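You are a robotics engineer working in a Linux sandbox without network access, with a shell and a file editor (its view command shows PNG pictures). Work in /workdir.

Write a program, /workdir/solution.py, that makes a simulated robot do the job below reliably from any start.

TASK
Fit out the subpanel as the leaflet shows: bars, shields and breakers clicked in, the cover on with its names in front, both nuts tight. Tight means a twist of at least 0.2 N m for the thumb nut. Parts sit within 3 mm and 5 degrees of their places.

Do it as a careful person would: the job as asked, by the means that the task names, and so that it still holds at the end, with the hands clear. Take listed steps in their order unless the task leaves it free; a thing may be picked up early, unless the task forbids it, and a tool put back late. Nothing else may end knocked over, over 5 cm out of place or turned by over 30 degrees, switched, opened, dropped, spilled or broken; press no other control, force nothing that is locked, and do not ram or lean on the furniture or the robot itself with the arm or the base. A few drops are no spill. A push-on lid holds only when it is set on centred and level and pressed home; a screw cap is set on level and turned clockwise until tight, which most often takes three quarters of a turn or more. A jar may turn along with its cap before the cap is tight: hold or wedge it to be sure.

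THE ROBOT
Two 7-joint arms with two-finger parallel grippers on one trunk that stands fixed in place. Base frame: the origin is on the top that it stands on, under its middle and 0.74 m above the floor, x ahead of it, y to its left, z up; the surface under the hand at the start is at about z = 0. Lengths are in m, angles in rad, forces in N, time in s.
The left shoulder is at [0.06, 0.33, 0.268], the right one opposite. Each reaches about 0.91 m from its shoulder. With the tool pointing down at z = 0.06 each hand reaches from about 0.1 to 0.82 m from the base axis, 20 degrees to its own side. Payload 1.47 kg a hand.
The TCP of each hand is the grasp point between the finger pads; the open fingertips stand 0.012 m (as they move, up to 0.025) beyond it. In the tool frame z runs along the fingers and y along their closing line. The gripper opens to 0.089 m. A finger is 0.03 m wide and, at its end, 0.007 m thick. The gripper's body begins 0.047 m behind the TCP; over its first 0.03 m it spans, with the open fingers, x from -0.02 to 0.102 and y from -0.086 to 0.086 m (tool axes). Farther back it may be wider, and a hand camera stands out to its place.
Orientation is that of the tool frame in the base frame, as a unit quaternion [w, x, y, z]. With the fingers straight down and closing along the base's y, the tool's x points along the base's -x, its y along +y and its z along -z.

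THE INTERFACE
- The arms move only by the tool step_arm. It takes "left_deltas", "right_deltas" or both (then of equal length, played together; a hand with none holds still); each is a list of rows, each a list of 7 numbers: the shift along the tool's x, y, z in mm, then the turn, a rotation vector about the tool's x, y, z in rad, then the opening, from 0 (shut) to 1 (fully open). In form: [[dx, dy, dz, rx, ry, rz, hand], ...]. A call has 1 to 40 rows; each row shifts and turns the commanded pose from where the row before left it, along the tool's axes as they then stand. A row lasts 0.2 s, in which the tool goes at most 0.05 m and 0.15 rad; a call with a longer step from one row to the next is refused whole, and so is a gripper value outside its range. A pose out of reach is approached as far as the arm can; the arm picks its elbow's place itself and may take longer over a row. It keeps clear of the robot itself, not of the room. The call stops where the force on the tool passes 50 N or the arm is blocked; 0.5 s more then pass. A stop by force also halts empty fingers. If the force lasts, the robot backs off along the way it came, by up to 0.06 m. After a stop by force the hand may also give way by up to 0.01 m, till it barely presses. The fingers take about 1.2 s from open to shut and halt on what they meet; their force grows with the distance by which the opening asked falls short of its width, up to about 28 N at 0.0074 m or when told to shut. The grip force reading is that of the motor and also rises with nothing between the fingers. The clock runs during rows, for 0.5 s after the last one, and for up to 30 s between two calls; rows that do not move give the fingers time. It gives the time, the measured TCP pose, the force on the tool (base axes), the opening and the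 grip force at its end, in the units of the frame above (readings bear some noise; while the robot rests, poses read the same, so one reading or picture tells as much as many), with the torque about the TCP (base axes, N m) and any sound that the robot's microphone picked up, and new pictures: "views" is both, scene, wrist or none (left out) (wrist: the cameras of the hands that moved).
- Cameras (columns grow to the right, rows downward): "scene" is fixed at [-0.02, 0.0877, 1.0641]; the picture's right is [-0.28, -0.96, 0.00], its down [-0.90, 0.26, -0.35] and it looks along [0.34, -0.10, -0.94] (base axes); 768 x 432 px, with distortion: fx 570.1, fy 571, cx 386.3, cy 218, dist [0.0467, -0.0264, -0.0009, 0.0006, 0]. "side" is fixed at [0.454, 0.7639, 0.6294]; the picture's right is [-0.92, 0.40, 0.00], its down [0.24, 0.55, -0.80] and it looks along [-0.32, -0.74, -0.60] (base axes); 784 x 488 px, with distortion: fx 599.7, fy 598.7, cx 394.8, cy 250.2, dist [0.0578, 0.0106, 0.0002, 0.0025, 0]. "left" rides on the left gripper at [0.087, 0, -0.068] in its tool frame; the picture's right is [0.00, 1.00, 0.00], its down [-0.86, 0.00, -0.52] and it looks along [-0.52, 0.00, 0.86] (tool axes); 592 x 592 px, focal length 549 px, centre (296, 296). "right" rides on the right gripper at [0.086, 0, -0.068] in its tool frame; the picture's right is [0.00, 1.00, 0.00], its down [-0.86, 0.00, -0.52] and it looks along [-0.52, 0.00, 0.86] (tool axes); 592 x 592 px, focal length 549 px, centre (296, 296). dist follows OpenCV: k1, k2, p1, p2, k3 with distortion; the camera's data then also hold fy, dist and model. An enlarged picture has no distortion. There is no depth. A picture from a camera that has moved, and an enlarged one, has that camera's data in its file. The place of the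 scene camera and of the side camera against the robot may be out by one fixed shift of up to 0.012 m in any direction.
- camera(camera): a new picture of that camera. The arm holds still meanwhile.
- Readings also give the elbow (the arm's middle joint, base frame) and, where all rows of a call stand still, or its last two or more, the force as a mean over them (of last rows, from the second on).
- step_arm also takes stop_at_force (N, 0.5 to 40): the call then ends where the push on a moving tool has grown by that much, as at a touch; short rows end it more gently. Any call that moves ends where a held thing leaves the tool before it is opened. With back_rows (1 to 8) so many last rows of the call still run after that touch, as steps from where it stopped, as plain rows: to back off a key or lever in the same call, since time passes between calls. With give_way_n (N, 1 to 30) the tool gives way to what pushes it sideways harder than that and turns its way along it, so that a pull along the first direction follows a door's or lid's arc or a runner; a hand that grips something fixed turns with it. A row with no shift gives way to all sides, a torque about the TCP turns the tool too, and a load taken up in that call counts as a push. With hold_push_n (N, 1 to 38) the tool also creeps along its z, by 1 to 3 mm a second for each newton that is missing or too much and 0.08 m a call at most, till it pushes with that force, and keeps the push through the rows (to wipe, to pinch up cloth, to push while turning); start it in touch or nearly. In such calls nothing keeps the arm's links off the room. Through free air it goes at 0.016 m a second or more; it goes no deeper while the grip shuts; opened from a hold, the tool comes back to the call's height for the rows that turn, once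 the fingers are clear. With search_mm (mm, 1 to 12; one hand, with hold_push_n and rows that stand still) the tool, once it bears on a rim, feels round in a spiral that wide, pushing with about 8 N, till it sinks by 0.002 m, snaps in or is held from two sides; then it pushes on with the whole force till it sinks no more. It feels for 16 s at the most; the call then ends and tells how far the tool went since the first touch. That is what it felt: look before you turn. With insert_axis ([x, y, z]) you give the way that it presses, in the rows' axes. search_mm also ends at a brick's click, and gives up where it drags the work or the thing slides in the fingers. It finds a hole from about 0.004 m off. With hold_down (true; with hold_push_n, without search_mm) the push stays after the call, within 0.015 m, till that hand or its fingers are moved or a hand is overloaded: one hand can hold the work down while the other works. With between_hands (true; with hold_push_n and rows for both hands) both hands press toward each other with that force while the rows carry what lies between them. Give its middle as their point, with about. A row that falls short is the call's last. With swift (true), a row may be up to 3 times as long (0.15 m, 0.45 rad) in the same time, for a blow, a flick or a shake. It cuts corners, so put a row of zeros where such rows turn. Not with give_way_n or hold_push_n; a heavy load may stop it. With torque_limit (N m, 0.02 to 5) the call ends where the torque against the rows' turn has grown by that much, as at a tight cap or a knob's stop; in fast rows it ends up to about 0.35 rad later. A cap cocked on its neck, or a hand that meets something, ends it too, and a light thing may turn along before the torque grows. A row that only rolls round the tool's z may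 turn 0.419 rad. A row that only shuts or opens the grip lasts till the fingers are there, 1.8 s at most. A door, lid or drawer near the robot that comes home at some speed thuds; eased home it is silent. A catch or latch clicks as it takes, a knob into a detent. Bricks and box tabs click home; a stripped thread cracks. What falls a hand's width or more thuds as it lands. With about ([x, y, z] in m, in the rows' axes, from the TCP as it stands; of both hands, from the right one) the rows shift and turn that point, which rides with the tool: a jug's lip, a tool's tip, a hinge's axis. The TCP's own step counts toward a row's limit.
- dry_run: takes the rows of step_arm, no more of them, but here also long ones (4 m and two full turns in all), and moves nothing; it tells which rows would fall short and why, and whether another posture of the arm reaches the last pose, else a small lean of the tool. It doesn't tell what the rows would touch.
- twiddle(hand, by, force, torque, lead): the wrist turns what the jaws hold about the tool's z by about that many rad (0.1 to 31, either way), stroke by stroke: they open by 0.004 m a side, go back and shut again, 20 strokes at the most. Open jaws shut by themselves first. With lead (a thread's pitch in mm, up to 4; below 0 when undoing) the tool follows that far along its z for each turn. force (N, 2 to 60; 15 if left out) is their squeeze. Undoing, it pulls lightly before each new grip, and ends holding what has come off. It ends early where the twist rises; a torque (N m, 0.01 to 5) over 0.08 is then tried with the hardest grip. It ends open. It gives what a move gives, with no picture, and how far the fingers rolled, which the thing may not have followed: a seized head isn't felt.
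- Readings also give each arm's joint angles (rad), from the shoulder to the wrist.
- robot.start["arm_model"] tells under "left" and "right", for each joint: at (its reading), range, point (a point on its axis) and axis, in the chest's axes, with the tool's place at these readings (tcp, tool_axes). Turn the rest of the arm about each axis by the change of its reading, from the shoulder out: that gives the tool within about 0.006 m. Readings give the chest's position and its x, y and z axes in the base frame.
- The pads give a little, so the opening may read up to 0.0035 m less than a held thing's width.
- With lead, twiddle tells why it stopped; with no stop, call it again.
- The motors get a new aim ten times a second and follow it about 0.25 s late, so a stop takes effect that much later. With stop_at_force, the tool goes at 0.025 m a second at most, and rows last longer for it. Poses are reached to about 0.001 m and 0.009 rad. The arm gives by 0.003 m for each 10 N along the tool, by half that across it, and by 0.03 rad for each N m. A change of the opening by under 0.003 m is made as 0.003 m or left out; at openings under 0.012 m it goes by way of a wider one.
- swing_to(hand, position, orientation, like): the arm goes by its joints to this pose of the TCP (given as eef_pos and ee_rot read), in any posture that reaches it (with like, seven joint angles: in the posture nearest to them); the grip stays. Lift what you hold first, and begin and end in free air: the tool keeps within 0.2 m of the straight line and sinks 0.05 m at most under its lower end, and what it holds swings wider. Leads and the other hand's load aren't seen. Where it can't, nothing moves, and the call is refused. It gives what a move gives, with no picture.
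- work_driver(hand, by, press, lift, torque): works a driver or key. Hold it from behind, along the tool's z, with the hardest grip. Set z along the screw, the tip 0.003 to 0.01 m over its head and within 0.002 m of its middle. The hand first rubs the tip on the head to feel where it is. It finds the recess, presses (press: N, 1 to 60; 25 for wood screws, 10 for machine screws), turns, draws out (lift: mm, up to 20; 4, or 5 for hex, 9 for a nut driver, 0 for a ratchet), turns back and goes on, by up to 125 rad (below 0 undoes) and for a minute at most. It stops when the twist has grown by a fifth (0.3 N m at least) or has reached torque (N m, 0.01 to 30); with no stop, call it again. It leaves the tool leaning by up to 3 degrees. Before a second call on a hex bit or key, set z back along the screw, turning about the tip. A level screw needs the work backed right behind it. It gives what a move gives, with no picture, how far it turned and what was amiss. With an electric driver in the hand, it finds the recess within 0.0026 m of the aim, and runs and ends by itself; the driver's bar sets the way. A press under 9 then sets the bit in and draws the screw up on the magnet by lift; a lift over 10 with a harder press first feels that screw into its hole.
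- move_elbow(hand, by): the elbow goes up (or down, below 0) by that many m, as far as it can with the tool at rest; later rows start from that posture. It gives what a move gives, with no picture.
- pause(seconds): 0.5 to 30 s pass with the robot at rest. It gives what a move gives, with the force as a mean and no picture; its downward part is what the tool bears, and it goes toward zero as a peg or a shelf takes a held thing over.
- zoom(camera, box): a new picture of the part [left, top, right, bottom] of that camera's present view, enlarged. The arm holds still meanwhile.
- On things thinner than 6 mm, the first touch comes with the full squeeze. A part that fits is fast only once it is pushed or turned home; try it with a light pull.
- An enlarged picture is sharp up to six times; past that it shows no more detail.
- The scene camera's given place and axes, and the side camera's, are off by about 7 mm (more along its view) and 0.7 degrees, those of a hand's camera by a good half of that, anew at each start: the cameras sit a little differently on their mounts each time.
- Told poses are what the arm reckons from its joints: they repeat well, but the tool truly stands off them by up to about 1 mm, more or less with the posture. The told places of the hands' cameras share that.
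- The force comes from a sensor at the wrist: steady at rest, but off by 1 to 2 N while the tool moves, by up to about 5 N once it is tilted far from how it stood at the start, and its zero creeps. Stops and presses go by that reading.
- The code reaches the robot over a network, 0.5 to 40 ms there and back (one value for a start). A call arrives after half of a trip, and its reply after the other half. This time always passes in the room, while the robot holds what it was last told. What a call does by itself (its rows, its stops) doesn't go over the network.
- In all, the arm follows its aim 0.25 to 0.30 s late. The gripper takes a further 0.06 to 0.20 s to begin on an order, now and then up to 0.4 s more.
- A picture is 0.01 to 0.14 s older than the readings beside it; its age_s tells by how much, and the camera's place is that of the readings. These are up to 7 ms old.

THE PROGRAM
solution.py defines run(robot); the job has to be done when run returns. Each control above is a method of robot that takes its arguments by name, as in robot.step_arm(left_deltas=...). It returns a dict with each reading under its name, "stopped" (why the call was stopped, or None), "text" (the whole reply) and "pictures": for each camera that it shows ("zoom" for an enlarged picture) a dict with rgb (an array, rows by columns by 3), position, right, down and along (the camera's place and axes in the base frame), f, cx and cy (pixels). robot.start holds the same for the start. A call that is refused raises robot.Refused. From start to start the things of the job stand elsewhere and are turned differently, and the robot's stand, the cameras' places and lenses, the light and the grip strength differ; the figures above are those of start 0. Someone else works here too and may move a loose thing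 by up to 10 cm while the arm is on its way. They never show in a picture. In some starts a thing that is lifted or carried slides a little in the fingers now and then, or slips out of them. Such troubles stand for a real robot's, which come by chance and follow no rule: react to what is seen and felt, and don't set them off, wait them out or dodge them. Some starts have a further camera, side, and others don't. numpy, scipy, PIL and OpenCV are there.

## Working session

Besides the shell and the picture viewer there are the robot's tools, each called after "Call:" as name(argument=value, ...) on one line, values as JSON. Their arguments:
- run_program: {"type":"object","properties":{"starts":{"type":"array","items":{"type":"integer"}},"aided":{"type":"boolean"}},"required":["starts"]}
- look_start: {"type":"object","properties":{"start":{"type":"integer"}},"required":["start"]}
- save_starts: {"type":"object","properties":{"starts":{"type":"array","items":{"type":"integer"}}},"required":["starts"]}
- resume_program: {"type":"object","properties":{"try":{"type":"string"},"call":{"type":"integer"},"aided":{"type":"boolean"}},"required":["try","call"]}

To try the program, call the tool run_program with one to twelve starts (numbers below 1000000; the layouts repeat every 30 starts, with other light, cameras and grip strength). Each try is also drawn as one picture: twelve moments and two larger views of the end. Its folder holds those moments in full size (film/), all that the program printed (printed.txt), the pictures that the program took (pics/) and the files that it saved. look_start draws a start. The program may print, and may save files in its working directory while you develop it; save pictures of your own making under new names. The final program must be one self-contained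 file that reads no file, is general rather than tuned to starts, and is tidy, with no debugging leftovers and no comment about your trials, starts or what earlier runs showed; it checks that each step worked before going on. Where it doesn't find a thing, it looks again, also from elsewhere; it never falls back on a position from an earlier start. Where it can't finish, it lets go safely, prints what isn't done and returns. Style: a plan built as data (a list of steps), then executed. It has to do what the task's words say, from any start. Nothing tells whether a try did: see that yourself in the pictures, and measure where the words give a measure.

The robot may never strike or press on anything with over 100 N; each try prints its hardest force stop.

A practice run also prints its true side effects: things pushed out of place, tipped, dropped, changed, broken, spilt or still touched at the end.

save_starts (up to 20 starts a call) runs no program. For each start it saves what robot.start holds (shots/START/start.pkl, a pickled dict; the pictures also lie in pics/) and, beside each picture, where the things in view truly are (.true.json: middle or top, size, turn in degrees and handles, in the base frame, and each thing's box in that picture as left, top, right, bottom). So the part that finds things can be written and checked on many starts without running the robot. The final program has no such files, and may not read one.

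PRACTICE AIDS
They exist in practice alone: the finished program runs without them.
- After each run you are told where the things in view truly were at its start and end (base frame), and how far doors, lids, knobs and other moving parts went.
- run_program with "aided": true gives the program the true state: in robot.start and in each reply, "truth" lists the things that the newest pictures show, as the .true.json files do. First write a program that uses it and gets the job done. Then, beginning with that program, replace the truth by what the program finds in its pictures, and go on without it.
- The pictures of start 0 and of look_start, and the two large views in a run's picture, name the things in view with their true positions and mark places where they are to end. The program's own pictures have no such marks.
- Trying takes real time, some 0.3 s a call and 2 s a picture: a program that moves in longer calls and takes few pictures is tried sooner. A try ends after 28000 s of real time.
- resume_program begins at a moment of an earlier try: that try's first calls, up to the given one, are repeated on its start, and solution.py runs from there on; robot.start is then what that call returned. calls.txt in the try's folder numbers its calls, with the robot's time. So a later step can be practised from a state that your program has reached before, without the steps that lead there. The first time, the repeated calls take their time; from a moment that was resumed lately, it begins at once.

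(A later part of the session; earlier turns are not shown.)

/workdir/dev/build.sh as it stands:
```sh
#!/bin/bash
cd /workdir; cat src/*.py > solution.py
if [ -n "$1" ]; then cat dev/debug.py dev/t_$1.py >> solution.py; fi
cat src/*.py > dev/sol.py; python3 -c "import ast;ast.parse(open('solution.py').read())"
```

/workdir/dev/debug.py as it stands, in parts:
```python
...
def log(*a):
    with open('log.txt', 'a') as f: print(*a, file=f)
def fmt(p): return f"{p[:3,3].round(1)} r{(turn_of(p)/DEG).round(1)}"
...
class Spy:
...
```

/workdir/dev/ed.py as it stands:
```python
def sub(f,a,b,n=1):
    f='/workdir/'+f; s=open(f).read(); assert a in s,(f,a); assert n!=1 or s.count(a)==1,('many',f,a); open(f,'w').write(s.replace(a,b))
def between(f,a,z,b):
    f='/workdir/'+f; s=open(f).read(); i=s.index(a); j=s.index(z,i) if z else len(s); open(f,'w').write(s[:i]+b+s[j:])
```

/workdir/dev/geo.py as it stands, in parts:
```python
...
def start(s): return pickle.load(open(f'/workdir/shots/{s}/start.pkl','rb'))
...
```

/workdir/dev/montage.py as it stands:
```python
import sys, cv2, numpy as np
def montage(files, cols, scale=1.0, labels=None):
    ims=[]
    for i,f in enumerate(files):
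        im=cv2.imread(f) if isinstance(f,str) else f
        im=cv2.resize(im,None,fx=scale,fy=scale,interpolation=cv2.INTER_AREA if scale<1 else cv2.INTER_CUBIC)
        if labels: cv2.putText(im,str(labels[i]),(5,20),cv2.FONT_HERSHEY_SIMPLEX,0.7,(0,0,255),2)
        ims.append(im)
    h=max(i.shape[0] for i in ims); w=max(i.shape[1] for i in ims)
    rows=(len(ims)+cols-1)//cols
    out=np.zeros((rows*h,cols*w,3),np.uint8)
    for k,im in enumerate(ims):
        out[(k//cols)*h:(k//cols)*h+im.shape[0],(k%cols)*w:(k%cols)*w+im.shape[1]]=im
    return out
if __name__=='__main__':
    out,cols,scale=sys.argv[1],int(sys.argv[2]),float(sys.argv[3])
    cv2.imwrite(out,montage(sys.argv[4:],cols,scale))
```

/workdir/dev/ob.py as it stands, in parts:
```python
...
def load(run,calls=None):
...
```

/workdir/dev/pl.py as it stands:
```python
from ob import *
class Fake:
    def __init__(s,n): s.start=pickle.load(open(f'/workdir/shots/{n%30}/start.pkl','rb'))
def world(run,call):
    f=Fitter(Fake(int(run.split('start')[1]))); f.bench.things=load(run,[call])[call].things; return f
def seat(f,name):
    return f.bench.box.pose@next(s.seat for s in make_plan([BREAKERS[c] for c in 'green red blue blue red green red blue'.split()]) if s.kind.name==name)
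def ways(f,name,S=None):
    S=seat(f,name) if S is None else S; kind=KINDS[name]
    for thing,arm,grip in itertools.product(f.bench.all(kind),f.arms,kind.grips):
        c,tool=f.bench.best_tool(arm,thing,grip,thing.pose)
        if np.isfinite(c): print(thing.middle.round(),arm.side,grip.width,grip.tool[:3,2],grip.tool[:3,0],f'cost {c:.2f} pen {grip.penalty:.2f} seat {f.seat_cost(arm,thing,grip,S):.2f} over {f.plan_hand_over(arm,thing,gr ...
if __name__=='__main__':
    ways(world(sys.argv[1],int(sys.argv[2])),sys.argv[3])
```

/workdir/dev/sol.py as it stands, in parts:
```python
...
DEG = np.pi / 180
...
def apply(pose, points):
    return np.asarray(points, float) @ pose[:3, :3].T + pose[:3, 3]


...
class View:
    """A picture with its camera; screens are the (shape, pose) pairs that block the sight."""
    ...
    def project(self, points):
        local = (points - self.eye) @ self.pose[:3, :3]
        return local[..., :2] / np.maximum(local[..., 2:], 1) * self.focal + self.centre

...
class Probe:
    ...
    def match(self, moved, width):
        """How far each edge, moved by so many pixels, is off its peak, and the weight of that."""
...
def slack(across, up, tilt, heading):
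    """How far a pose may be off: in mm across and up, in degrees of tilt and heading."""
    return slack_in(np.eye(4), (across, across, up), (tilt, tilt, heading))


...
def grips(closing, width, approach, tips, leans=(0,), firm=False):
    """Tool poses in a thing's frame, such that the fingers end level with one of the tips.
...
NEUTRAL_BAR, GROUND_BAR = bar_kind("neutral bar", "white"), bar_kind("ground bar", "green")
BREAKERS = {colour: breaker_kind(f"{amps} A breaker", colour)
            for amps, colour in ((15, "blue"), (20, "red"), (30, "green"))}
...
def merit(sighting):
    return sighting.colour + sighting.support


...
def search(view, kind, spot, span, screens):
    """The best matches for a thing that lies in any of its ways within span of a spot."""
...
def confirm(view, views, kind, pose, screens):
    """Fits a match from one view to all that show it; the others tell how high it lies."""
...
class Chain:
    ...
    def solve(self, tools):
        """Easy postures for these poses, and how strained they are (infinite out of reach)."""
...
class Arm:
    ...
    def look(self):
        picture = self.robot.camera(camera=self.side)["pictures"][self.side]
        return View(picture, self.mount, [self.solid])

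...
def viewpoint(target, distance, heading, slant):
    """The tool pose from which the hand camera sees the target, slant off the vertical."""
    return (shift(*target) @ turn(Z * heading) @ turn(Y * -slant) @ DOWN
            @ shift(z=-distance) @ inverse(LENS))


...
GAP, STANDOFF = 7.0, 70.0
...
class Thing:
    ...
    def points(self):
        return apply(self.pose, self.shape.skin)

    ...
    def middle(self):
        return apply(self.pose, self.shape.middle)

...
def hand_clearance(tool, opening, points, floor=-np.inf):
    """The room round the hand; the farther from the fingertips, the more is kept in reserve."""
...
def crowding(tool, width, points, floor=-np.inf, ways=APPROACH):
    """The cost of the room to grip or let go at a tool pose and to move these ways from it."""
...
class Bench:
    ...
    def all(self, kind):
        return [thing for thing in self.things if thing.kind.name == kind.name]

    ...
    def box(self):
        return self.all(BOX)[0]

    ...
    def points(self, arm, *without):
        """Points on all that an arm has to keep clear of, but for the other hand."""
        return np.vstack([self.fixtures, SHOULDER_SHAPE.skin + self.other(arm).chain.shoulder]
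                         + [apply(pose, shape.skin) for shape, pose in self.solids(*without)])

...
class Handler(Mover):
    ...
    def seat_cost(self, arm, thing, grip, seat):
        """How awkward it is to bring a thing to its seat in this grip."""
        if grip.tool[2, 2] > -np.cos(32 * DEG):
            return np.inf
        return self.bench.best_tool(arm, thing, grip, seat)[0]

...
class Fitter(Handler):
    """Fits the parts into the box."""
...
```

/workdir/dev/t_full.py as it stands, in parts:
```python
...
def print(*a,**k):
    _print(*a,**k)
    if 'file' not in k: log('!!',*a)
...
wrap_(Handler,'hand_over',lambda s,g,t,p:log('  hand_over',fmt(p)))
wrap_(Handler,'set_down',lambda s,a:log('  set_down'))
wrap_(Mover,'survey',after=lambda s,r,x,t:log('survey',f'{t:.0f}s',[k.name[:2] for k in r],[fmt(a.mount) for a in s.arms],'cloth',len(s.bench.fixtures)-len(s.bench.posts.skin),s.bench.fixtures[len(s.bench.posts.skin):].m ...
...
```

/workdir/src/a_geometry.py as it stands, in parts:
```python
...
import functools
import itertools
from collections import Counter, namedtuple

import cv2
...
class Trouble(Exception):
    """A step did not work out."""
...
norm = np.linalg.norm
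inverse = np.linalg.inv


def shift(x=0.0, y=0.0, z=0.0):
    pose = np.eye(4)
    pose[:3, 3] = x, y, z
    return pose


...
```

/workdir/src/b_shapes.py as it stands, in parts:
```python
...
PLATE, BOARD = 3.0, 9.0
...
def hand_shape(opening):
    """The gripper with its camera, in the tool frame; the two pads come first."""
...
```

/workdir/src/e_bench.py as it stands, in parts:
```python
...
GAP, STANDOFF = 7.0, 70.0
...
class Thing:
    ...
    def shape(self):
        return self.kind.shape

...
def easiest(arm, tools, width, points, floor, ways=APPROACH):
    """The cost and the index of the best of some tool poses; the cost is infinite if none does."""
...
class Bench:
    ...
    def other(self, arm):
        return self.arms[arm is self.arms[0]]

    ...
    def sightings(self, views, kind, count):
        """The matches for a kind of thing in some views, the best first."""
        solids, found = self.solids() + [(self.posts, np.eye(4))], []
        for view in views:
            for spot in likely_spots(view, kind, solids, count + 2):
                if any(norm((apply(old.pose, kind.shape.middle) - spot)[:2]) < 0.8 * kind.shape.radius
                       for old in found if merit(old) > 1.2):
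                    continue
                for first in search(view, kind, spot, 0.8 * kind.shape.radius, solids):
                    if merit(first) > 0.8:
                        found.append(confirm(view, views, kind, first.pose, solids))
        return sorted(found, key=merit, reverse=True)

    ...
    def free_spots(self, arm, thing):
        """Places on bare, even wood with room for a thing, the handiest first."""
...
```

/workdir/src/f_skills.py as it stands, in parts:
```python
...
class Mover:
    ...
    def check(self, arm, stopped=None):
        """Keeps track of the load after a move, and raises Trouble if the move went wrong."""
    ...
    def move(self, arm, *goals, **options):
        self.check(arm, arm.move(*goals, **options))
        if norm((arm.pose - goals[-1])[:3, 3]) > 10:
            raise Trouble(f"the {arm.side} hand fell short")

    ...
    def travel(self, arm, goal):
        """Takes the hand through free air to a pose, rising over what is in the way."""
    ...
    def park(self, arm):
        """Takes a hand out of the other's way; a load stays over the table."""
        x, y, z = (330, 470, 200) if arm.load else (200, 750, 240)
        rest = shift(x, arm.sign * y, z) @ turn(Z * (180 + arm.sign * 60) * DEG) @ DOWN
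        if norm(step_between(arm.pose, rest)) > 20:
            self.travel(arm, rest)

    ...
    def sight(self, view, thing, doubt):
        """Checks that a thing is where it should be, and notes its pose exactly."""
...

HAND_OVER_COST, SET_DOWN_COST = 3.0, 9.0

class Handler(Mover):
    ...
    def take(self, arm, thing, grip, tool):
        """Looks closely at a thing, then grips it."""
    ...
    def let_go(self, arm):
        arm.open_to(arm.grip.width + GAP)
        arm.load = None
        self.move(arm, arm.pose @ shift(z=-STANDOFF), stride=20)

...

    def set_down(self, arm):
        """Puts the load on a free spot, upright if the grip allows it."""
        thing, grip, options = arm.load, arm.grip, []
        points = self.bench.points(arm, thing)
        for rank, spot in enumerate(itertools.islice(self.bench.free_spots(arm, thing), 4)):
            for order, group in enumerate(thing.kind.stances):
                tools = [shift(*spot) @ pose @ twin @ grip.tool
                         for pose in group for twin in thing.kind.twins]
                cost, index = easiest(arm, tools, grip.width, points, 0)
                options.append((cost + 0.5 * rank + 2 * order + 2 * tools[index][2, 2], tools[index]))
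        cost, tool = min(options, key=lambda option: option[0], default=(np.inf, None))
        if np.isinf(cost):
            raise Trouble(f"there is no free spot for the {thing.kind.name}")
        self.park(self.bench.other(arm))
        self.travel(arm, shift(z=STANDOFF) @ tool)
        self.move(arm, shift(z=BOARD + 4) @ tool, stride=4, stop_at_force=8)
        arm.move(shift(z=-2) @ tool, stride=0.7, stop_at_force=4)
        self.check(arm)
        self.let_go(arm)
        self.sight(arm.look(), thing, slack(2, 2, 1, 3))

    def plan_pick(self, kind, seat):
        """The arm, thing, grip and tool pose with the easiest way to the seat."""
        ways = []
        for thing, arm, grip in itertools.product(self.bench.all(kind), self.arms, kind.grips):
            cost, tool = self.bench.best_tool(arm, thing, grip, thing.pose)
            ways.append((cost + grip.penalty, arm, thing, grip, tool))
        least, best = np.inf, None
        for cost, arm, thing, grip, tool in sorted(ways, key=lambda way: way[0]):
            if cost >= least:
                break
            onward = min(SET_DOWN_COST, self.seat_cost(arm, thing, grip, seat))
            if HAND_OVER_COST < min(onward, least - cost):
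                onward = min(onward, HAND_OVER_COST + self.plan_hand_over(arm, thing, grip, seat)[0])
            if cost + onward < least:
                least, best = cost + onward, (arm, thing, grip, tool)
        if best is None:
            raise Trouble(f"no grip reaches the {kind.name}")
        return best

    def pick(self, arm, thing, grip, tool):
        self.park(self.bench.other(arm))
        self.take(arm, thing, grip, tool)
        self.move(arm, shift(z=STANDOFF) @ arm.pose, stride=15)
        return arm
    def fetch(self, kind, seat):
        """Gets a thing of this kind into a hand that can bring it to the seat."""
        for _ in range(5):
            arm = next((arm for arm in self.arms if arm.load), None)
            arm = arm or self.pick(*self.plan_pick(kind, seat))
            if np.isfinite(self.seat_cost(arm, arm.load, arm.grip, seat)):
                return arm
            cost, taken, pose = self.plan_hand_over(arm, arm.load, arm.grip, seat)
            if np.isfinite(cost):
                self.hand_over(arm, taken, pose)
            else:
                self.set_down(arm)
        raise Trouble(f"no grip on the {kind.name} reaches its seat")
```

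```bash
cd /workdir/dev && python3 - <<'EOF'
from pl import *
f=world('017_start0',41); S=seat(f,'neutral bar'); th=f.bench.all(NEUTRAL_BAR)[0]; print(fmt(f.bench.box.pose))
for t in f.bench.things: print(t.kind.name,t.middle.round(),end='; ')
print()
for arm in f.arms:
    for g in NEUTRAL_BAR.grips[:4]:
        T=[S@t@g.tool for t in NEUTRAL_BAR.twins]
        print(arm.side,g.tool[:3,2],f.seat_cost(arm,th,g,S),arm.chain.solve(T)[1],[crowding(t,8,f.bench.points(arm,th),9) for t in T])
EOF
sed -n 1,45p ../runs/017_start0/log.txt | grep -E "sightings (box|leaf)|found (box|leaf)"; grep survey ../runs/017*/log.txt
```

```text
[325.6  21.3  -0. ] r[-0.01  0.03 13.43]
box [326.  21.  36.]; leaflet [578.  22. 139.]; cover [346. 278.  37.]; neutral bar [188. 236.  13.]; ground bar [204. 340.  20.]; 30 A breaker [ 279. -245.   39.]; 20 A breaker [ 280. -307.   38.]; 15 A breaker [ 281. -370.   38.]; 15 A breaker [ 278. -183.   38.]; 20 A breaker [ 394. -305.   38.]; 30 A breaker [ 393. -243.   39.]; 20 A breaker [ 379. -171.   21.]; 15 A breaker [ 383. -372.   20.]; lug shield [ 196. -187.   18.]; thumb nut [ 199. -368.   17.]; lug shield [ 197. -247.   18.]; thumb nut [ 198. -308.   16.]; 
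left [ 0.  0. -1.] 0.7977822543488786 [0.17 0.08] [np.float64(0.7142857142857703), np.float64(0.7142857142857667)]
left [ 0.  0. -1.] 0.7977822543488822 [0.08 0.17] [np.float64(0.7142857142857703), np.float64(0.7142857142857667)]
left [-0.17  0.   -0.98] 0.882521892374025 [0.25 0.17] [np.float64(0.7142857142857739), np.float64(0.714285714285763)]
left [-0.17  0.   -0.98] 0.7926426895263348 [0.08 0.16] [np.float64(0.7142857142857739), np.float64(0.714285714285763)]
right [ 0.  0. -1.] 0.7369815133590684 [0.3  0.02] [np.float64(0.7142857142857703), np.float64(0.7142857142857667)]
right [ 0.  0. -1.] 0.7369815133590719 [0.02 0.3 ] [np.float64(0.7142857142857703), np.float64(0.7142857142857667)]
right [-0.17  0.   -0.98] 0.8002799154806509 [0.36 0.09] [np.float64(0.7142857142857739), np.float64(0.714285714285763)]
right [-0.17  0.   -0.98] 0.7360269449077061 [0.02 0.27] [np.float64(0.7142857142857739), np.float64(0.714285714285763)]
   sightings box 4.9s 0.83/0.53 [327  19  41] | 0.82/0.53 [327  19  41] | 0.83/0.53 [327  19  41] | 0.82/0.53 [327  19  41]
   found box [326.8  18.6  41.2] ERR [ 0.8 -2.4  5.2] tilt 0/1
   sightings leaflet 0.5s 0.66/0.87 [578  22 139]
   found leaflet [577.9  22.  138.6] 
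../runs/017_start0/log.txt:survey 30s ['30', '20', '15', '15', '20', '30', '20', '15'] ['[-0.7 -1.3  2.3] r[ 0.1 -0.1  0. ]', '[-2.6 -1.9 -2.8] r[ 0.3 -0.1  0.1]'] cloth 2384 [ 490. -480.   10.] [670. 340. 120.]
../runs/017_start3/log.txt:survey 31s ['30', '20', '15', '15', '20', '30', '20', '15'] ['[-3.7  2.5 10.3] r[ 0.2 -0.1  0.1]', '[-1.6 -1.3 -2.8] r[-0.2 -0.4 -0.1]'] cloth 2619 [ 490. -480.   10.] [690. 300. 120.]
```

```bash
cd /workdir/dev && python3 - <<'EOF'
from pl import *
f=world('017_start0',41); S=seat(f,'neutral bar'); th=f.bench.all(NEUTRAL_BAR)[0]
for K in (NEUTRAL_BAR,BREAKERS['red']):
  for given in K.grips:
    if abs(given.tool[1,2])<0.5 or given.tool[1,2]<0: continue
    P=apply(given.tool, hand_shape(round(given.width + GAP)).skin)
    r=[(t.tool[:3,2].round(1).tolist(),round(float(min(hand_clearance(t.tool,t.width,P),hand_clearance(t.tool,t.width+GAP,P))),1)) for t in K.grips if t.firm and given.tool[:3,2]@t.tool[:3,2]<=0.35]
    if r and max(a[1] for a in r)>-1.5: print(given.width,given.tool[:3,2],given.tool[:3,3].round(),[a[1] for a in r])
EOF
```

```text
70 [0. 1. 0.] [  0. -15.   6.] [14.4, 14.4, 14.5, 14.5, 14.5, 14.5, 14.7, 14.7, 14.7, 14.7]
70 [0. 1. 0.] [  0. -15.   6.] [22.5, 22.5, 19.5, 19.5, 19.5, 19.5, 16.2, 16.2, 16.2, 16.2]
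70 [0.   0.97 0.26] [  0. -19.   3.] [22.5, 22.5, 19.1, 19.1, 19.1, 19.1, 16.5, 16.5, 16.5, 16.5]
70 [0.   0.97 0.26] [  0. -19.   3.] [22.5, 22.5, 19.1, 19.1, 19.1, 19.1, 16.5, 16.5, 16.5, 16.5]
70 [ 0.    0.97 -0.26] [  0. -19.   9.] [-8.2, -8.2, -7.8, -7.8, -8.1, -8.1, -0.9, -0.9, -0.9, -0.9]
70 [ 0.    0.97 -0.26] [  0. -19.   9.] [17.9, 17.9, 15.3, 15.3, 15.0, 15.0, 13.5, 13.5, 13.4, 13.4]
70 [0.   0.87 0.5 ] [  0. -20.   2.] [22.5, 22.5, 19.1, 19.1, 19.1, 19.1, 16.3, 16.3, 16.3, 16.3]
70 [0.   0.87 0.5 ] [  0. -20.   2.] [22.5, 22.5, 19.1, 19.1, 19.1, 19.1, 16.3, 16.3, 16.3, 16.3]
70 [0.   0.71 0.71] [  0. -21.   4.] [22.5, 22.5, 19.0, 19.0, 19.0, 19.0, 16.4, 16.4, 16.4, 16.4]
70 [0.   0.71 0.71] [  0. -21.   4.] [22.5, 22.5, 19.0, 19.0, 19.0, 19.0, 16.4, 16.4, 16.4, 16.4]
76 [0. 1. 0.] [  0. -10.  20.] [7.5, -0.5, 7.5, -0.5]
76 [0. 1. 0.] [  0. -10.  20.] [7.5, 7.5, 7.5, 7.5]
76 [0.   0.97 0.26] [  0. -13.  17.] [7.5, 7.5, 7.5, 7.5]
76 [0.   0.97 0.26] [  0. -13.  17.] [7.5, 7.5, 7.5, 7.5]
76 [ 0.    0.97 -0.26] [  0. -13.  23.] [-2.8, -11.1, 0.1, -17.0]
76 [ 0.    0.97 -0.26] [  0. -13.  23.] [7.5, 7.5, 7.5, 7.5]
76 [0.   0.87 0.5 ] [  0. -15.  17.] [7.5, 7.5, 7.5, 7.5]
76 [0.   0.87 0.5 ] [  0. -15.  17.] [7.5, 7.5, 7.5, 7.5]
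76 [0.   0.71 0.71] [  0. -15.  19.] [7.5, 7.5, 7.5, 7.5]
76 [0.   0.71 0.71] [  0. -15.  19.] [7.5, 7.5, 7.5, 7.5]
76 [0. 1. 0.] [  0. -10.   8.] [18.0, 12.3, 18.0, 12.3]
76 [0. 1. 0.] [  0. -10.   8.] [18.0, 18.0, 18.0, 18.0]
76 [0.   0.97 0.26] [  0. -13.   5.] [17.7, 17.7, 17.7, 17.7]
76 [0.   0.97 0.26] [  0. -13.   5.] [17.7, 17.7, 17.7, 17.7]
76 [ 0.    0.97 -0.26] [  0. -13.  11.] [7.6, -8.6, 9.9, -13.5]
76 [ 0.    0.97 -0.26] [  0. -13.  11.] [11.0, 11.0, 12.5, 12.5]
76 [0.   0.87 0.5 ] [  0. -15.   5.] [15.8, 15.8, 15.8, 15.8]
76 [0.   0.87 0.5 ] [  0. -15.   5.] [15.8, 15.8, 15.8, 15.8]
76 [0.   0.71 0.71] [  0. -15.   7.] [13.8, 13.8, 13.8, 13.8]
76 [0.   0.71 0.71] [  0. -15.   7.] [13.8, 13.8, 13.8, 13.8]
76 [0. 1. 0.] [  0. -10.  36.] [2.0, -16.6, 2.0, -16.6]
76 [0. 1. 0.] [  0. -10.  36.] [2.0, 2.0, 2.0, 2.0]
76 [0.   0.97 0.26] [  0. -13.  33.] [2.0, 2.0, 2.0, 2.0]
76 [0.   0.97 0.26] [  0. -13.  33.] [2.0, 2.0, 2.0, 2.0]
76 [ 0.    0.97 -0.26] [  0. -13.  39.] [2.0, 2.0, 2.0, 2.0]
76 [0.   0.87 0.5 ] [  0. -15.  33.] [2.0, 2.0, 4.8, 4.8]
76 [0.   0.87 0.5 ] [  0. -15.  33.] [2.0, 2.0, 4.8, 4.8]
76 [0.   0.71 0.71] [  0. -15.  35.] [2.0, 2.0, 6.1, 6.1]
76 [0.   0.71 0.71] [  0. -15.  35.] [2.0, 2.0, 6.1, 6.1]
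```

```bash
cd /workdir/dev && python3 - <<'EOF'
from ed import *
between('src/f_skills.py',"    def set_down(","    def plan_pick(",'''    def placements(self, arm):
        """Tool poses that put the load on a free spot, the upright and easy ones first."""
        thing, grip, options = arm.load, arm.grip, []
        points = self.bench.points(arm, thing)
        for rank, spot in enumerate(itertools.islice(self.bench.free_spots(arm, thing), 4)):
            for order, group in enumerate(thing.kind.stances):
                poses = [shift(*spot) @ pose @ twin for pose in group for twin in thing.kind.twins]
                for tools in np.array_split(poses @ grip.tool, 4):
                    cost, i = easiest(arm, tools, grip.width, points, 0)
                    options.append((cost + 0.5 * rank + 3 * min(order, 1), tools[i]))
        return [tool for cost, tool in sorted(options, key=first) if np.isfinite(cost)]

    def set_down(self, arm, seat=None):
        """Puts the load down; with a seat, such that it has an easy way on to that."""
        thing, tools = arm.load, self.placements(arm)
        if not tools:
            raise Trouble(f"there is no free spot for the {thing.kind.name}")

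        def leads_on(tool):
            thing.pose = tool @ inverse(arm.grip.tool)
            return seat is None or self.plan_pick([thing], seat)[0] < SET_DOWN_COST

        tool = next(filter(leads_on, tools[:10]), tools[0])
        self.check(arm)
        self.park(self.bench.other(arm))
        self.aimed = arm, tool
        self.travel(arm, shift(z=STANDOFF) @ tool)
        self.move(arm, shift(z=BOARD + 4) @ tool, stride=4, stop_at_force=8)
        arm.move(shift(z=-2) @ tool, stride=0.7, stop_at_force=4)
        self.check(arm)
        self.let_go(arm)
        self.sight(arm.look(), thing, slack(2, 2, 1, 3))

''')
sub('src/f_skills.py',"""    def plan_pick(self, kind, seat):
        \"\"\"The arm, thing, grip and tool pose with the easiest way to the seat.\"\"\"
""","""    def plan_pick(self, things, seat):
        \"\"\"The least cost to get one of the things to the seat, and how to take it up for that.\"\"\"
""")
sub('src/f_skills.py',"itertools.product(self.bench.all(kind), self.arms, kind.grips)","itertools.product(things, self.arms, things[0].kind.grips)")
sub('src/f_skills.py',"sorted(ways, key=lambda way: way[0])","sorted(ways, key=first)")
sub('src/f_skills.py',"""        if best is None:
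            raise Trouble(f"no grip reaches the {kind.name}")
        return best

    def pick(self, arm, thing, grip, tool):
        self.park(self.bench.other(arm))
        self.take(arm, thing, grip, tool)
""","""        return least, best

    def pick(self, kind, seat):
        cost, way = self.plan_pick(self.bench.all(kind), seat)
        if np.isinf(cost):
            raise Trouble(f"no grip reaches the {kind.name}")
        arm = way[0]
        self.park(self.bench.other(arm))
        self.take(*way)
""")
sub('src/f_skills.py',"""            arm = next((arm for arm in self.arms if arm.load), None)
            arm = arm or self.pick(*self.plan_pick(kind, seat))
""","""            arm = next((arm for arm in self.arms if arm.load), None) or self.pick(kind, seat)
""")
sub('src/f_skills.py',"                self.set_down(arm)\n","                self.set_down(arm, seat)\n")
sub('src/f_skills.py',"HAND_OVER_COST, SET_DOWN_COST = 3.0, 9.0","HAND_OVER_COST, SET_DOWN_COST = 3.0, 14.0")
sub('src/a_geometry.py',"inverse = np.linalg.inv\n","inverse = np.linalg.inv\nfirst = operator.itemgetter(0)\n")
sub('src/a_geometry.py',"import itertools\n","import itertools\nimport operator\n")
sub('src/e_bench.py',"""                for first in search(view, kind, spot, 0.8 * kind.shape.radius, solids):
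                    if merit(first) > 0.8:
                        found.append(confirm(view, views, kind, first.pose, solids))""","""                for match in search(view, kind, spot, 0.8 * kind.shape.radius, solids):
                    if merit(match) > 0.8:
                        found.append(confirm(view, views, kind, match.pose, solids))""")
sub('dev/t_full.py',"lambda s,a:log('  set_down')","lambda s,*a:log('  set_down')")
EOF
./build.sh full
```

```text
(no output)
```

Call:
run_program(starts=[3,0,9], aided=true)

```text
start 3: the program ran to its end; ended at 909 s after 380 calls; force stops 0; side effects: none; picture: runs/018_start3/film.png
truly, at the start (base frame, m): subpanel box middle [0.268, 0.007, 0.036], turned 115.0 degrees; panel cover middle [0.365, 0.305, 0.037], turned -89.0 degrees; neutral bar middle [0.221, 0.249, 0.02], turned -89.0 degrees; ground bar middle [0.22, 0.359, 0.02], turned -89.0 degrees; lug shield middle [0.215, -0.187, 0.019], turned 36.0 degrees; lug shield middle [0.213, -0.263, 0.019], turned -89.0 degrees; thirty amp breaker middle [0.408, -0.259, 0.039], turned -89.0 degrees; twenty amp breaker middle [0.296, -0.323, 0.039], turned -89.0 degrees; fifteen amp breaker middle [0.41, -0.383, 0.039], turned -89.0 degrees; fifteen amp breaker middle [0.294, -0.199, 0.039], turned -89.0 degrees; twenty amp breaker middle [0.407, -0.197, 0.039], turned -89.0 degrees; thirty amp breaker middle [0.295, -0.261, 0.039], turned -89.0 degrees; twenty amp breaker middle [0.409, -0.321, 0.039], turned -89.0 degrees; fifteen amp breaker middle [0.297, -0.385, 0.039], turned -89.0 degrees; thumb nut middle [0.214, -0.323, 0.017], turned -89.0 degrees; thumb nut middle [0.203, -0.394, 0.017], turned 9.0 degrees
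truly, at the end (base frame, m): subpanel box middle [0.267, 0.007, 0.036], turned 115.0 degrees; panel cover middle [0.268, 0.006, 0.068], turned 116.0 degrees; ground bar middle [0.307, 0.066, 0.033], turned 115.0 degrees; lug shield middle [0.228, -0.05, 0.032], turned 107.0 degrees; lug shield middle [0.198, 0.013, 0.032], turned -35.0 degrees; thirty amp breaker middle [0.305, -0.073, 0.044], turned 115.0 degrees; twenty amp breaker middle [0.24, 0.064, 0.044], turned 115.0 degrees; fifteen amp breaker middle [0.229, 0.087, 0.044], turned 116.0 degrees; fifteen amp breaker middle [0.273, -0.005, 0.044], turned 115.0 degrees; twenty amp breaker middle [0.262, 0.018, 0.044], turned 115.0 degrees; thirty amp breaker middle [0.251, 0.041, 0.044], turned 115.0 degrees; twenty amp breaker middle [0.295, -0.05, 0.044], turned 115.0 degrees; fifteen amp breaker middle [0.284, -0.027, 0.044], turned 115.0 degrees; thumb nut middle [0.254, -0.114, 0.067], turned 173.0 degrees; thumb nut middle [0.281, 0.127, 0.067], turned 127.0 degrees
15 A breaker in slot 8: the 15 A breaker is not in the fingers
The subpanel is fitted out.

start 0: the program ran to its end; ended at 962 s after 399 calls; force stops 0; side effects: none; picture: runs/018_start0/film.png
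truly, at the start (base frame, m): subpanel box middle [0.326, 0.021, 0.036], turned 13.0 degrees; panel cover middle [0.345, 0.278, 0.037], turned -93.0 degrees; neutral bar middle [0.187, 0.237, 0.015], turned 97.0 degrees; ground bar middle [0.204, 0.342, 0.02], turned -93.0 degrees; lug shield middle [0.198, -0.187, 0.019], turned -90.0 degrees; lug shield middle [0.198, -0.247, 0.019], turned -90.0 degrees; thirty amp breaker middle [0.393, -0.245, 0.039], turned -90.0 degrees; twenty amp breaker middle [0.281, -0.307, 0.039], turned -90.0 degrees; fifteen amp breaker middle [0.382, -0.373, 0.021], turned 101.0 degrees; fifteen amp breaker middle [0.28, -0.183, 0.039], turned -90.0 degrees; twenty amp breaker middle [0.38, -0.172, 0.021], turned 76.0 degrees; thirty amp breaker middle [0.28, -0.245, 0.039], turned -90.0 degrees; twenty amp breaker middle [0.394, -0.307, 0.039], turned -90.0 degrees; fifteen amp breaker middle [0.281, -0.369, 0.039], turned -90.0 degrees; thumb nut middle [0.199, -0.307, 0.017], turned -90.0 degrees; thumb nut middle [0.199, -0.367, 0.017], turned -90.0 degrees
truly, at the end (base frame, m): subpanel box middle [0.326, 0.02, 0.036], turned 14.0 degrees; panel cover middle [0.325, 0.019, 0.068], turned 14.0 degrees; neutral bar middle [0.276, -0.055, 0.033], turned 14.0 degrees; ground bar middle [0.375, -0.031, 0.033], turned 13.0 degrees; lug shield middle [0.278, 0.07, 0.032], turned -76.0 degrees; lug shield middle [0.346, 0.086, 0.032], turned -166.0 degrees; thirty amp breaker middle [0.363, 0.029, 0.044], turned 13.0 degrees; twenty amp breaker middle [0.338, 0.023, 0.044], turned 13.0 degrees; fifteen amp breaker middle [0.412, 0.04, 0.044], turned 14.0 degrees; fifteen amp breaker middle [0.289, 0.011, 0.044], turned 14.0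 degrees; twenty amp breaker middle [0.387, 0.035, 0.044], turned 14.0 degrees; thirty amp breaker middle [0.239, -0.001, 0.044], turned 13.0 degrees; twenty amp breaker middle [0.264, 0.005, 0.044], turned 14.0 degrees; fifteen amp breaker middle [0.313, 0.017, 0.044], turned 13.0 degrees; thumb nut middle [0.441, -0.018, 0.067], turned -54.0 degrees; thumb nut middle [0.211, 0.058, 0.067], turned 11.0 degrees
The subpanel is fitted out.

start 9: the program ran to its end; ended at 58 s after 22 calls; force stops 1, the hardest at 84 N; side effects: none; picture: runs/018_start9/film.png
truly, at the start (base frame, m): subpanel box middle [0.287, -0.09, 0.036], turned -15.0 degrees; panel cover middle [0.352, 0.189, 0.037], turned -95.0 degrees; neutral bar middle [0.202, 0.147, 0.02], turned -95.0 degrees; ground bar middle [0.212, 0.256, 0.02], turned -95.0 degrees; lug shield middle [0.195, -0.293, 0.019], turned -84.0 degrees; lug shield middle [0.201, -0.353, 0.019], turned -84.0 degrees; thirty amp breaker middle [0.394, -0.332, 0.039], turned -84.0 degrees; twenty amp breaker middle [0.288, -0.405, 0.039], turned -84.0 degrees; fifteen amp breaker middle [0.407, -0.456, 0.039], turned -84.0 degrees; fifteen amp breaker middle [0.276, -0.282, 0.039], turned -84.0 degrees; twenty amp breaker middle [0.388, -0.271, 0.039], turned -84.0 degrees; thirty amp breaker middle [0.282, -0.344, 0.039], turned -84.0 degrees; twenty amp breaker middle [0.401, -0.394, 0.039], turned -84.0 degrees; fifteen amp breaker middle [0.294, -0.467, 0.039], turned -84.0 degrees; thumb nut middle [0.207, -0.413, 0.017], turned -84.0 degrees; thumb nut middle [0.212, -0.472, 0.017], turned -84.0 degrees
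truly, at the end (base frame, m): subpanel box middle [0.287, -0.09, 0.036], turned -15.0 degrees; panel cover middle [0.352, 0.189, 0.037], turned -95.0 degrees; neutral bar middle [0.202, 0.147, 0.02], turned -95.0 degrees; ground bar middle [0.212, 0.256, 0.02], turned -95.0 degrees; lug shield middle [0.195, -0.293, 0.019], turned -84.0 degrees; lug shield middle [0.201, -0.353, 0.019], turned -84.0 degrees; thirty amp breaker middle [0.394, -0.332, 0.039], turned -84.0 degrees; twenty amp breaker middle [0.288, -0.405, 0.039], turned -84.0 degrees; fifteen amp breaker middle [0.407, -0.456, 0.039], turned -84.0 degrees; fifteen amp breaker middle [0.276, -0.282, 0.039], turned -84.0 degrees; twenty amp breaker middle [0.388, -0.271, 0.039], turned -84.0 degrees; thirty amp breaker middle [0.282, -0.344, 0.039], turned -84.0 degrees; twenty amp breaker middle [0.401, -0.394, 0.039], turned -84.0 degrees; fifteen amp breaker middle [0.294, -0.467, 0.039], turned -84.0 degrees; thumb nut middle [0.207, -0.413, 0.017], turned -84.0 degrees; thumb nut middle [0.212, -0.472, 0.017], turned -84.0 degrees
Stopping: the left arm was stopped (stopped (left hand): the force on the tool passed its limit at 84 N (the readings are from after the stop); the commanded pose is now the measured one).
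Not done: the whole job
```

```bash
cd /workdir && grep -v camera runs/018_start9/log.txt | cut -c1-190; sed -n '/^== 15 A breaker in slot 8/,/^== cover/p' runs/018_start3/log.txt | grep -E "stopped \(|!!|take|hand_over|found|sightings|set_down" | cut -c1-200
```

```text
  #1 step_ l t1.4 p[379.8 -34.1 299.5] F[-0.1, 0.0, -0.3] M[0.01, -0.02, -0.01] o88.7/0.1 q[ 0.67  0.02  0.18  1.81 -0.01  1.31 -2.29]  
  #2 step_ r t2.2 p[  68.5 -730.4  333.6] F[0.1, 0.0, 0.0] M[-0.01, 0.01, 0.0] o88.7/0.0 q[-1.47 -0.27 -0.07  2.01 -0.02  1.39  1.61]  
  #3 swing r t5.2 p[ 200.  -750.6  239.8] F[0.0, -0.2, 0.2] M[0.03, -0.01, -0.01] o88.7/0.0 q[-1.13 -0.1  -0.11  2.11 -0.01  1.12 -0.2 ] {'hand': 'right'} 
  #4 step_ l t5.9 p[380.1 -34.4 300. ] F[0.1, -0.2, -0.3] M[0.04, 0.03, 0.0] o88.7/0.1 q[ 0.67  0.02  0.18  1.81 -0.    1.31 -2.29]  
  #5 swing l t7.3 p[286.5   0.9 328.1] F[0.1, -0.1, -0.4] M[0.0, 0.02, -0.01] o88.7/0.0 q[ 0.8  -0.26 -0.02  2.05  0.33  1.4  -1.75] {'hand': 'left'} 
  #7 swing l t11.2 p[340.1  17.1 327.7] F[0.2, 0.2, 0.0] M[-0.01, 0.04, -0.01] o88.7/0.0 q[ 0.87 -0.39  0.08  2.22 -0.24  1.09  0.93] {'hand': 'left'} 
   sightings box 7.6s 0.66/0.38 [285 -83  51] | 0.65/0.37 [286 -83  51] | 0.63/0.37 [287 -84  51] | 0.63/0.34 [287 -84  54]
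   still lost box [310.  20.  36.] ERR [ 23. 110.   0.] tilt 0/0
   sightings box 0.0s 
   still lost box [310.  20.  36.] ERR [ 23. 110.   0.] tilt 0/0
  #9 swing l t22.6 p[292.  230.7 327.8] F[0.3, -0.3, -0.4] M[0.03, 0.04, -0.01] o88.7/0.1 q[ 0.23 -0.78 -0.09  2.42  0.27  1.54 -1.71] {'hand': 'left'} 
  #11 swing l t26.4 p[326.1 274.2 328.2] F[-0.2, 0.2, 0.0] M[-0.02, -0.02, -0.02] o88.7/0.0 q[ 0.27 -0.93  0.09  2.55 -0.17  1.31  0.87] {'hand': 'left'} 
   sightings box 7.1s 
   still lost box [310.  20.  36.] ERR [ 23. 110.   0.] tilt 0/0
  #13 swing l t36.7 p[200.9 749.6 239.9] F[-0.2, -0.2, 0.1] M[0.03, -0.03, 0.0] o88.7/0.2 q[-1.18 -0.1  -0.06  2.11 -0.01  1.13 -0.19] {'hand': 'left'} 
  #14 step_ r t37.5 p[ 199.7 -750.6  239.8] F[0.1, -0.1, 0.1] M[0.0, 0.02, -0.01] o88.7/0.0 q[-1.13 -0.1  -0.11  2.11 -0.01  1.12 -0.2 ]  
  #15 swing r t40.0 p[ 291.  -230.4  327.8] F[0.0, -0.2, -0.1] M[0.05, -0.01, 0.01] o88.7/0.1 q[ 0.22 -0.78 -0.09  2.42  0.27  1.54 -1.7 ] {'hand': 'right'} 
  #17 swing r t43.7 p[ 326.2 -274.2  327.6] F[0.2, 0.0, 0.0] M[0.0, 0.03, -0.01] o88.7/0.1 q[ 0.28 -0.94  0.09  2.55 -0.18  1.3   0.87] {'hand': 'right'} 
   sightings box 7.7s 0.85/0.67 [281 -86  45] | 0.71/0.37 [284 -95  68] | 0.70/0.37 [284 -95  68]
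   found box [281.2 -86.1  44.8] ERR [-5.8  3.9  8.8] tilt 0/0
  #19 swing_to REFUSED it found no way there; nothing moved
  #20 swing l t53.4 p[532. 496. 315.] F[-0.5, 0.2, 0.5] M[0.0, -0.07, -0.01] o88.7/0.1 q[-0.33  0.04  0.02  1.75 -0.06  1.31 -0.94] {'hand': 'left'} {'stopped': 'stopped (left hand): the for
!! Stopping: the left arm was stopped (stopped (left hand): the force on the tool passed its limit at 84 N (the readings are from after the stop); the commanded pose is now the measured one)
!! Not done: the whole job
  #21 swing l t55.2 p[199.5 749.5 240.2] F[-0.5, -0.3, 0.0] M[0.06, -0.07, 0.0] o88.7/0.0 q[-1.15 -0.1  -0.09  2.11 -0.01  1.13 -0.19] {'hand': 'left'} {'stops so far': '1, the hardest at 84
  #22 swing r t58.5 p[ 201.  -749.6  240. ] F[0.1, 0.2, 0.1] M[-0.03, 0.02, 0.0] o88.7/0.1 q[-1.18 -0.1  -0.07  2.12 -0.01  1.12 -0.2 ] {'hand': 'right'} {'stops so far': '1, the hardest at 
  take right 15 A breaker [ 409. -383.   38.] w 46 dir [ 0.  0. -1.] cpu 67
  #255 swing r t550.2 p[ 416.6 -142.3  170.7] F[-2.0, 5.4, 0.9] M[-0.56, -0.18, 0.02] o15.1/1.3 q[ 0.45 -0.14  0.04  2.37 -0.    0.92  0.39] {'hand': 'right'} {'stopped': 'stopped (right hand): the he
!! 15 A breaker in slot 8: the 15 A breaker is not in the fingers
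   sightings 15 A breaker 5.1s 0.73/0.88 [ 374 -202   20] | 0.73/0.88 [ 374 -202   20] | 0.73/0.87 [ 374 -202   20] | 0.73/0.87 [ 374 -202   20]
   found 15 A breaker [ 374.1 -202.4   19.6] ERR [-0.9  0.6 -1.4] tilt 90/91
  take right 15 A breaker [ 374. -202.   20.] w 76 dir [0. 1. 0.] cpu 78
  hand_over [ 288.6 -202.3  154.1] r[-29.2  -9.2  34.1]
  take left 15 A breaker [ 280. -189.  180.] w 46 dir [ 0.  0. -1.] cpu 79
```

View /workdir/runs/018_start9/film.png

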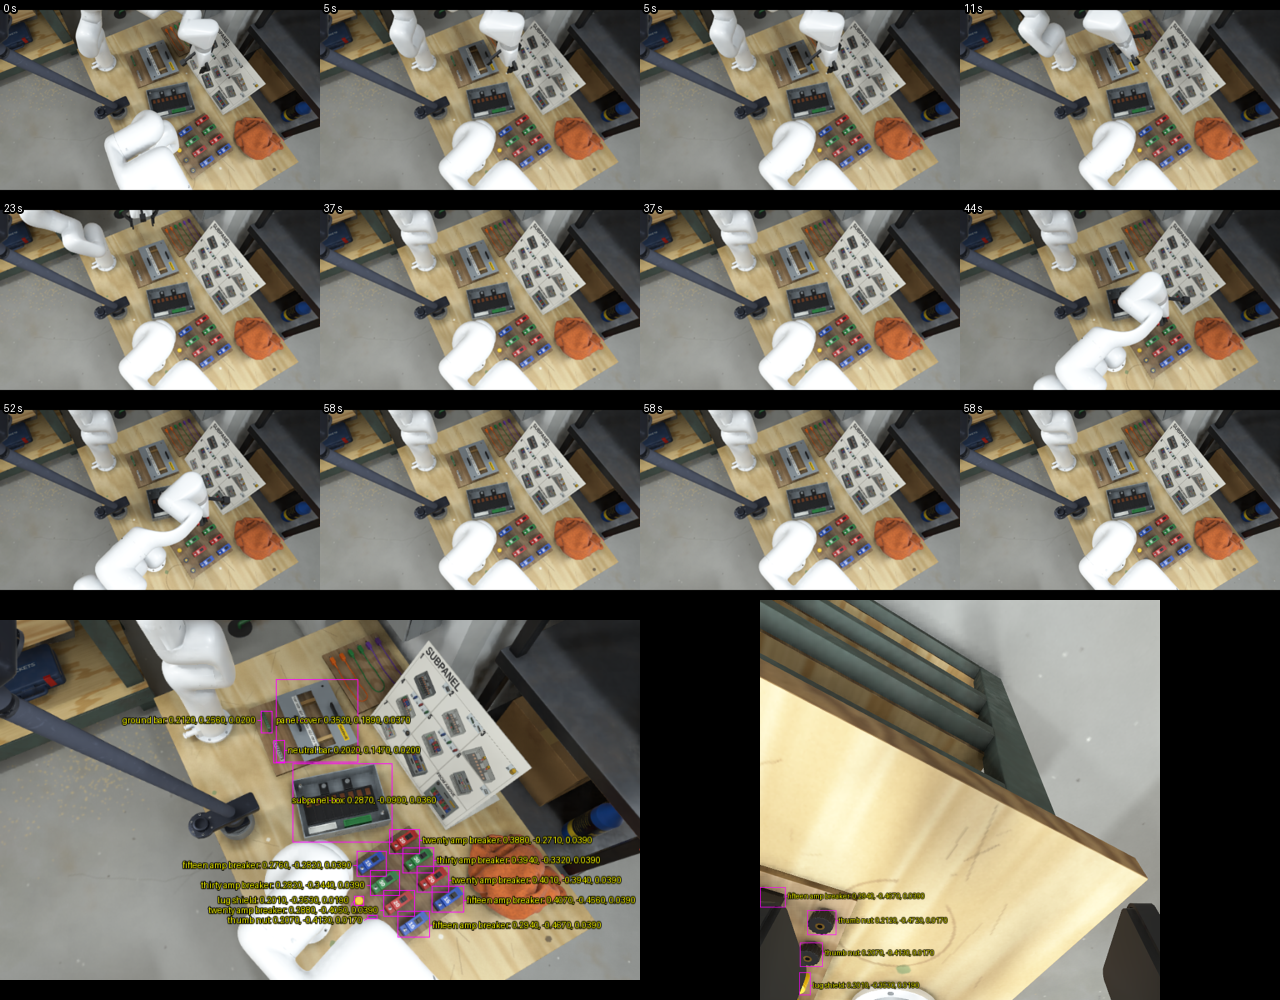

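```bash
cd /workdir/dev && cat > pk.py <<'EOF'
from vt import *
ims=[]
for n,cam in ((9,'side'),(3,'side'),(7,'side'),(12,'side')):
    s=pickle.load(open(f'/workdir/shots/{n}/start.pkl','rb'))
    v=View(s['pictures'][cam]); im=v.rgb[...,::-1].astype(np.uint8).copy()
    P=v.project(np.array([[532,496,0],[532,496,315.],[532,496,500]])).astype(int).tolist(); cv2.line(im,P[0],P[2],(0,0,255),1); cv2.circle(im,P[1],4,(0,0,255),1)
    ims.append(cv2.resize(im,(700,420)))
cv2.imwrite('/tmp/m.png',np.vstack([np.hstack(ims[i:i+2]) for i in (0,2)]))
EOF
python3 pk.py; grep -A3 "#20" ../runs/018_start9/log.txt | cut -c1-600 | head -1
```

```text
  #20 swing l t53.4 p[532. 496. 315.] F[-0.5, 0.2, 0.5] M[0.0, -0.07, -0.01] o88.7/0.1 q[-0.33  0.04  0.02  1.75 -0.06  1.31 -0.94] {'hand': 'left'} {'stopped': 'stopped (left hand): the force on the tool passed its limit at 84 N (the readings are from after the stop)', 'stops so far': '1, the hardest at 84 N', 'stopped (left hand)': 'the force on the tool passed its limit at 84 N (the readings are from after the stop)'}
```

View /tmp/m.png

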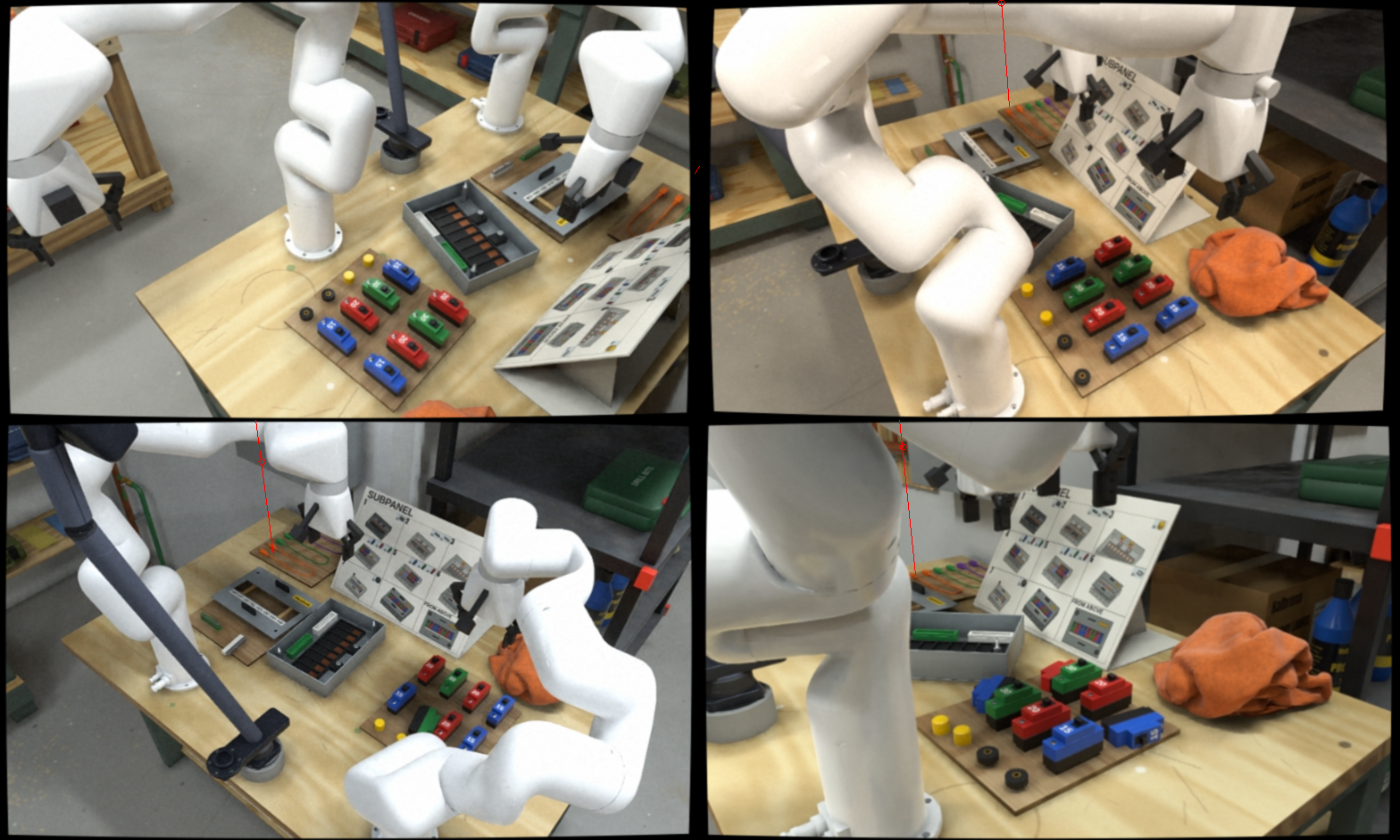

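```bash
cd /workdir && cat > dev/t_room.py <<'EOF'
def run(robot):
    r=Spy(robot); f=Fitter(r); L,R=f.arms
    f.park(R)
    def shot(arm,eye,heading,slant):
        T=viewpoint(eye,0,heading*DEG,slant*DEG)
        try: f.travel(arm,T); arm.look()
        except Trouble as e: log('no',e)
    for eye,h,s in (((330,100,380),55,80),((250,560,380),0,80),((250,560,380),50,80),((250,560,380),100,70)): shot(L,eye,h,s)
    f.park(L)
    for eye,h,s in (((250,-560,380),0,80),((250,-560,380),-80,70)): shot(R,eye,h,s)
EOF
dev/build.sh room
```

```text
(no output)
```

Call:
run_program(starts=[9], aided=true)

```text
start 9: the program ran to its end; ended at 30 s after 14 calls; force stops 0; side effects: none; picture: runs/019_start9/film.png
truly, at the start (base frame, m): subpanel box middle [0.287, -0.09, 0.036], turned -15.0 degrees; panel cover middle [0.352, 0.189, 0.037], turned -95.0 degrees; neutral bar middle [0.202, 0.147, 0.02], turned -95.0 degrees; ground bar middle [0.212, 0.256, 0.02], turned -95.0 degrees; lug shield middle [0.195, -0.293, 0.019], turned -84.0 degrees; lug shield middle [0.201, -0.353, 0.019], turned -84.0 degrees; thirty amp breaker middle [0.394, -0.332, 0.039], turned -84.0 degrees; twenty amp breaker middle [0.288, -0.405, 0.039], turned -84.0 degrees; fifteen amp breaker middle [0.407, -0.456, 0.039], turned -84.0 degrees; fifteen amp breaker middle [0.276, -0.282, 0.039], turned -84.0 degrees; twenty amp breaker middle [0.388, -0.271, 0.039], turned -84.0 degrees; thirty amp breaker middle [0.282, -0.344, 0.039], turned -84.0 degrees; twenty amp breaker middle [0.401, -0.394, 0.039], turned -84.0 degrees; fifteen amp breaker middle [0.294, -0.467, 0.039], turned -84.0 degrees; thumb nut middle [0.207, -0.413, 0.017], turned -84.0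 degrees; thumb nut middle [0.212, -0.472, 0.017], turned -84.0 degrees
truly, at the end (base frame, m): subpanel box middle [0.287, -0.09, 0.036], turned -15.0 degrees; panel cover middle [0.352, 0.189, 0.037], turned -95.0 degrees; neutral bar middle [0.202, 0.147, 0.02], turned -95.0 degrees; ground bar middle [0.212, 0.256, 0.02], turned -95.0 degrees; lug shield middle [0.195, -0.293, 0.019], turned -84.0 degrees; lug shield middle [0.201, -0.353, 0.019], turned -84.0 degrees; thirty amp breaker middle [0.394, -0.332, 0.039], turned -84.0 degrees; twenty amp breaker middle [0.288, -0.405, 0.039], turned -84.0 degrees; fifteen amp breaker middle [0.407, -0.456, 0.039], turned -84.0 degrees; fifteen amp breaker middle [0.276, -0.282, 0.039], turned -84.0 degrees; twenty amp breaker middle [0.388, -0.271, 0.039], turned -84.0 degrees; thirty amp breaker middle [0.282, -0.344, 0.039], turned -84.0 degrees; twenty amp breaker middle [0.401, -0.394, 0.039], turned -84.0 degrees; fifteen amp breaker middle [0.294, -0.467, 0.039], turned -84.0 degrees; thumb nut middle [0.207, -0.413, 0.017], turned -84.0 degrees; thumb nut middle [0.212, -0.472, 0.017], turned -84.0 degrees
```

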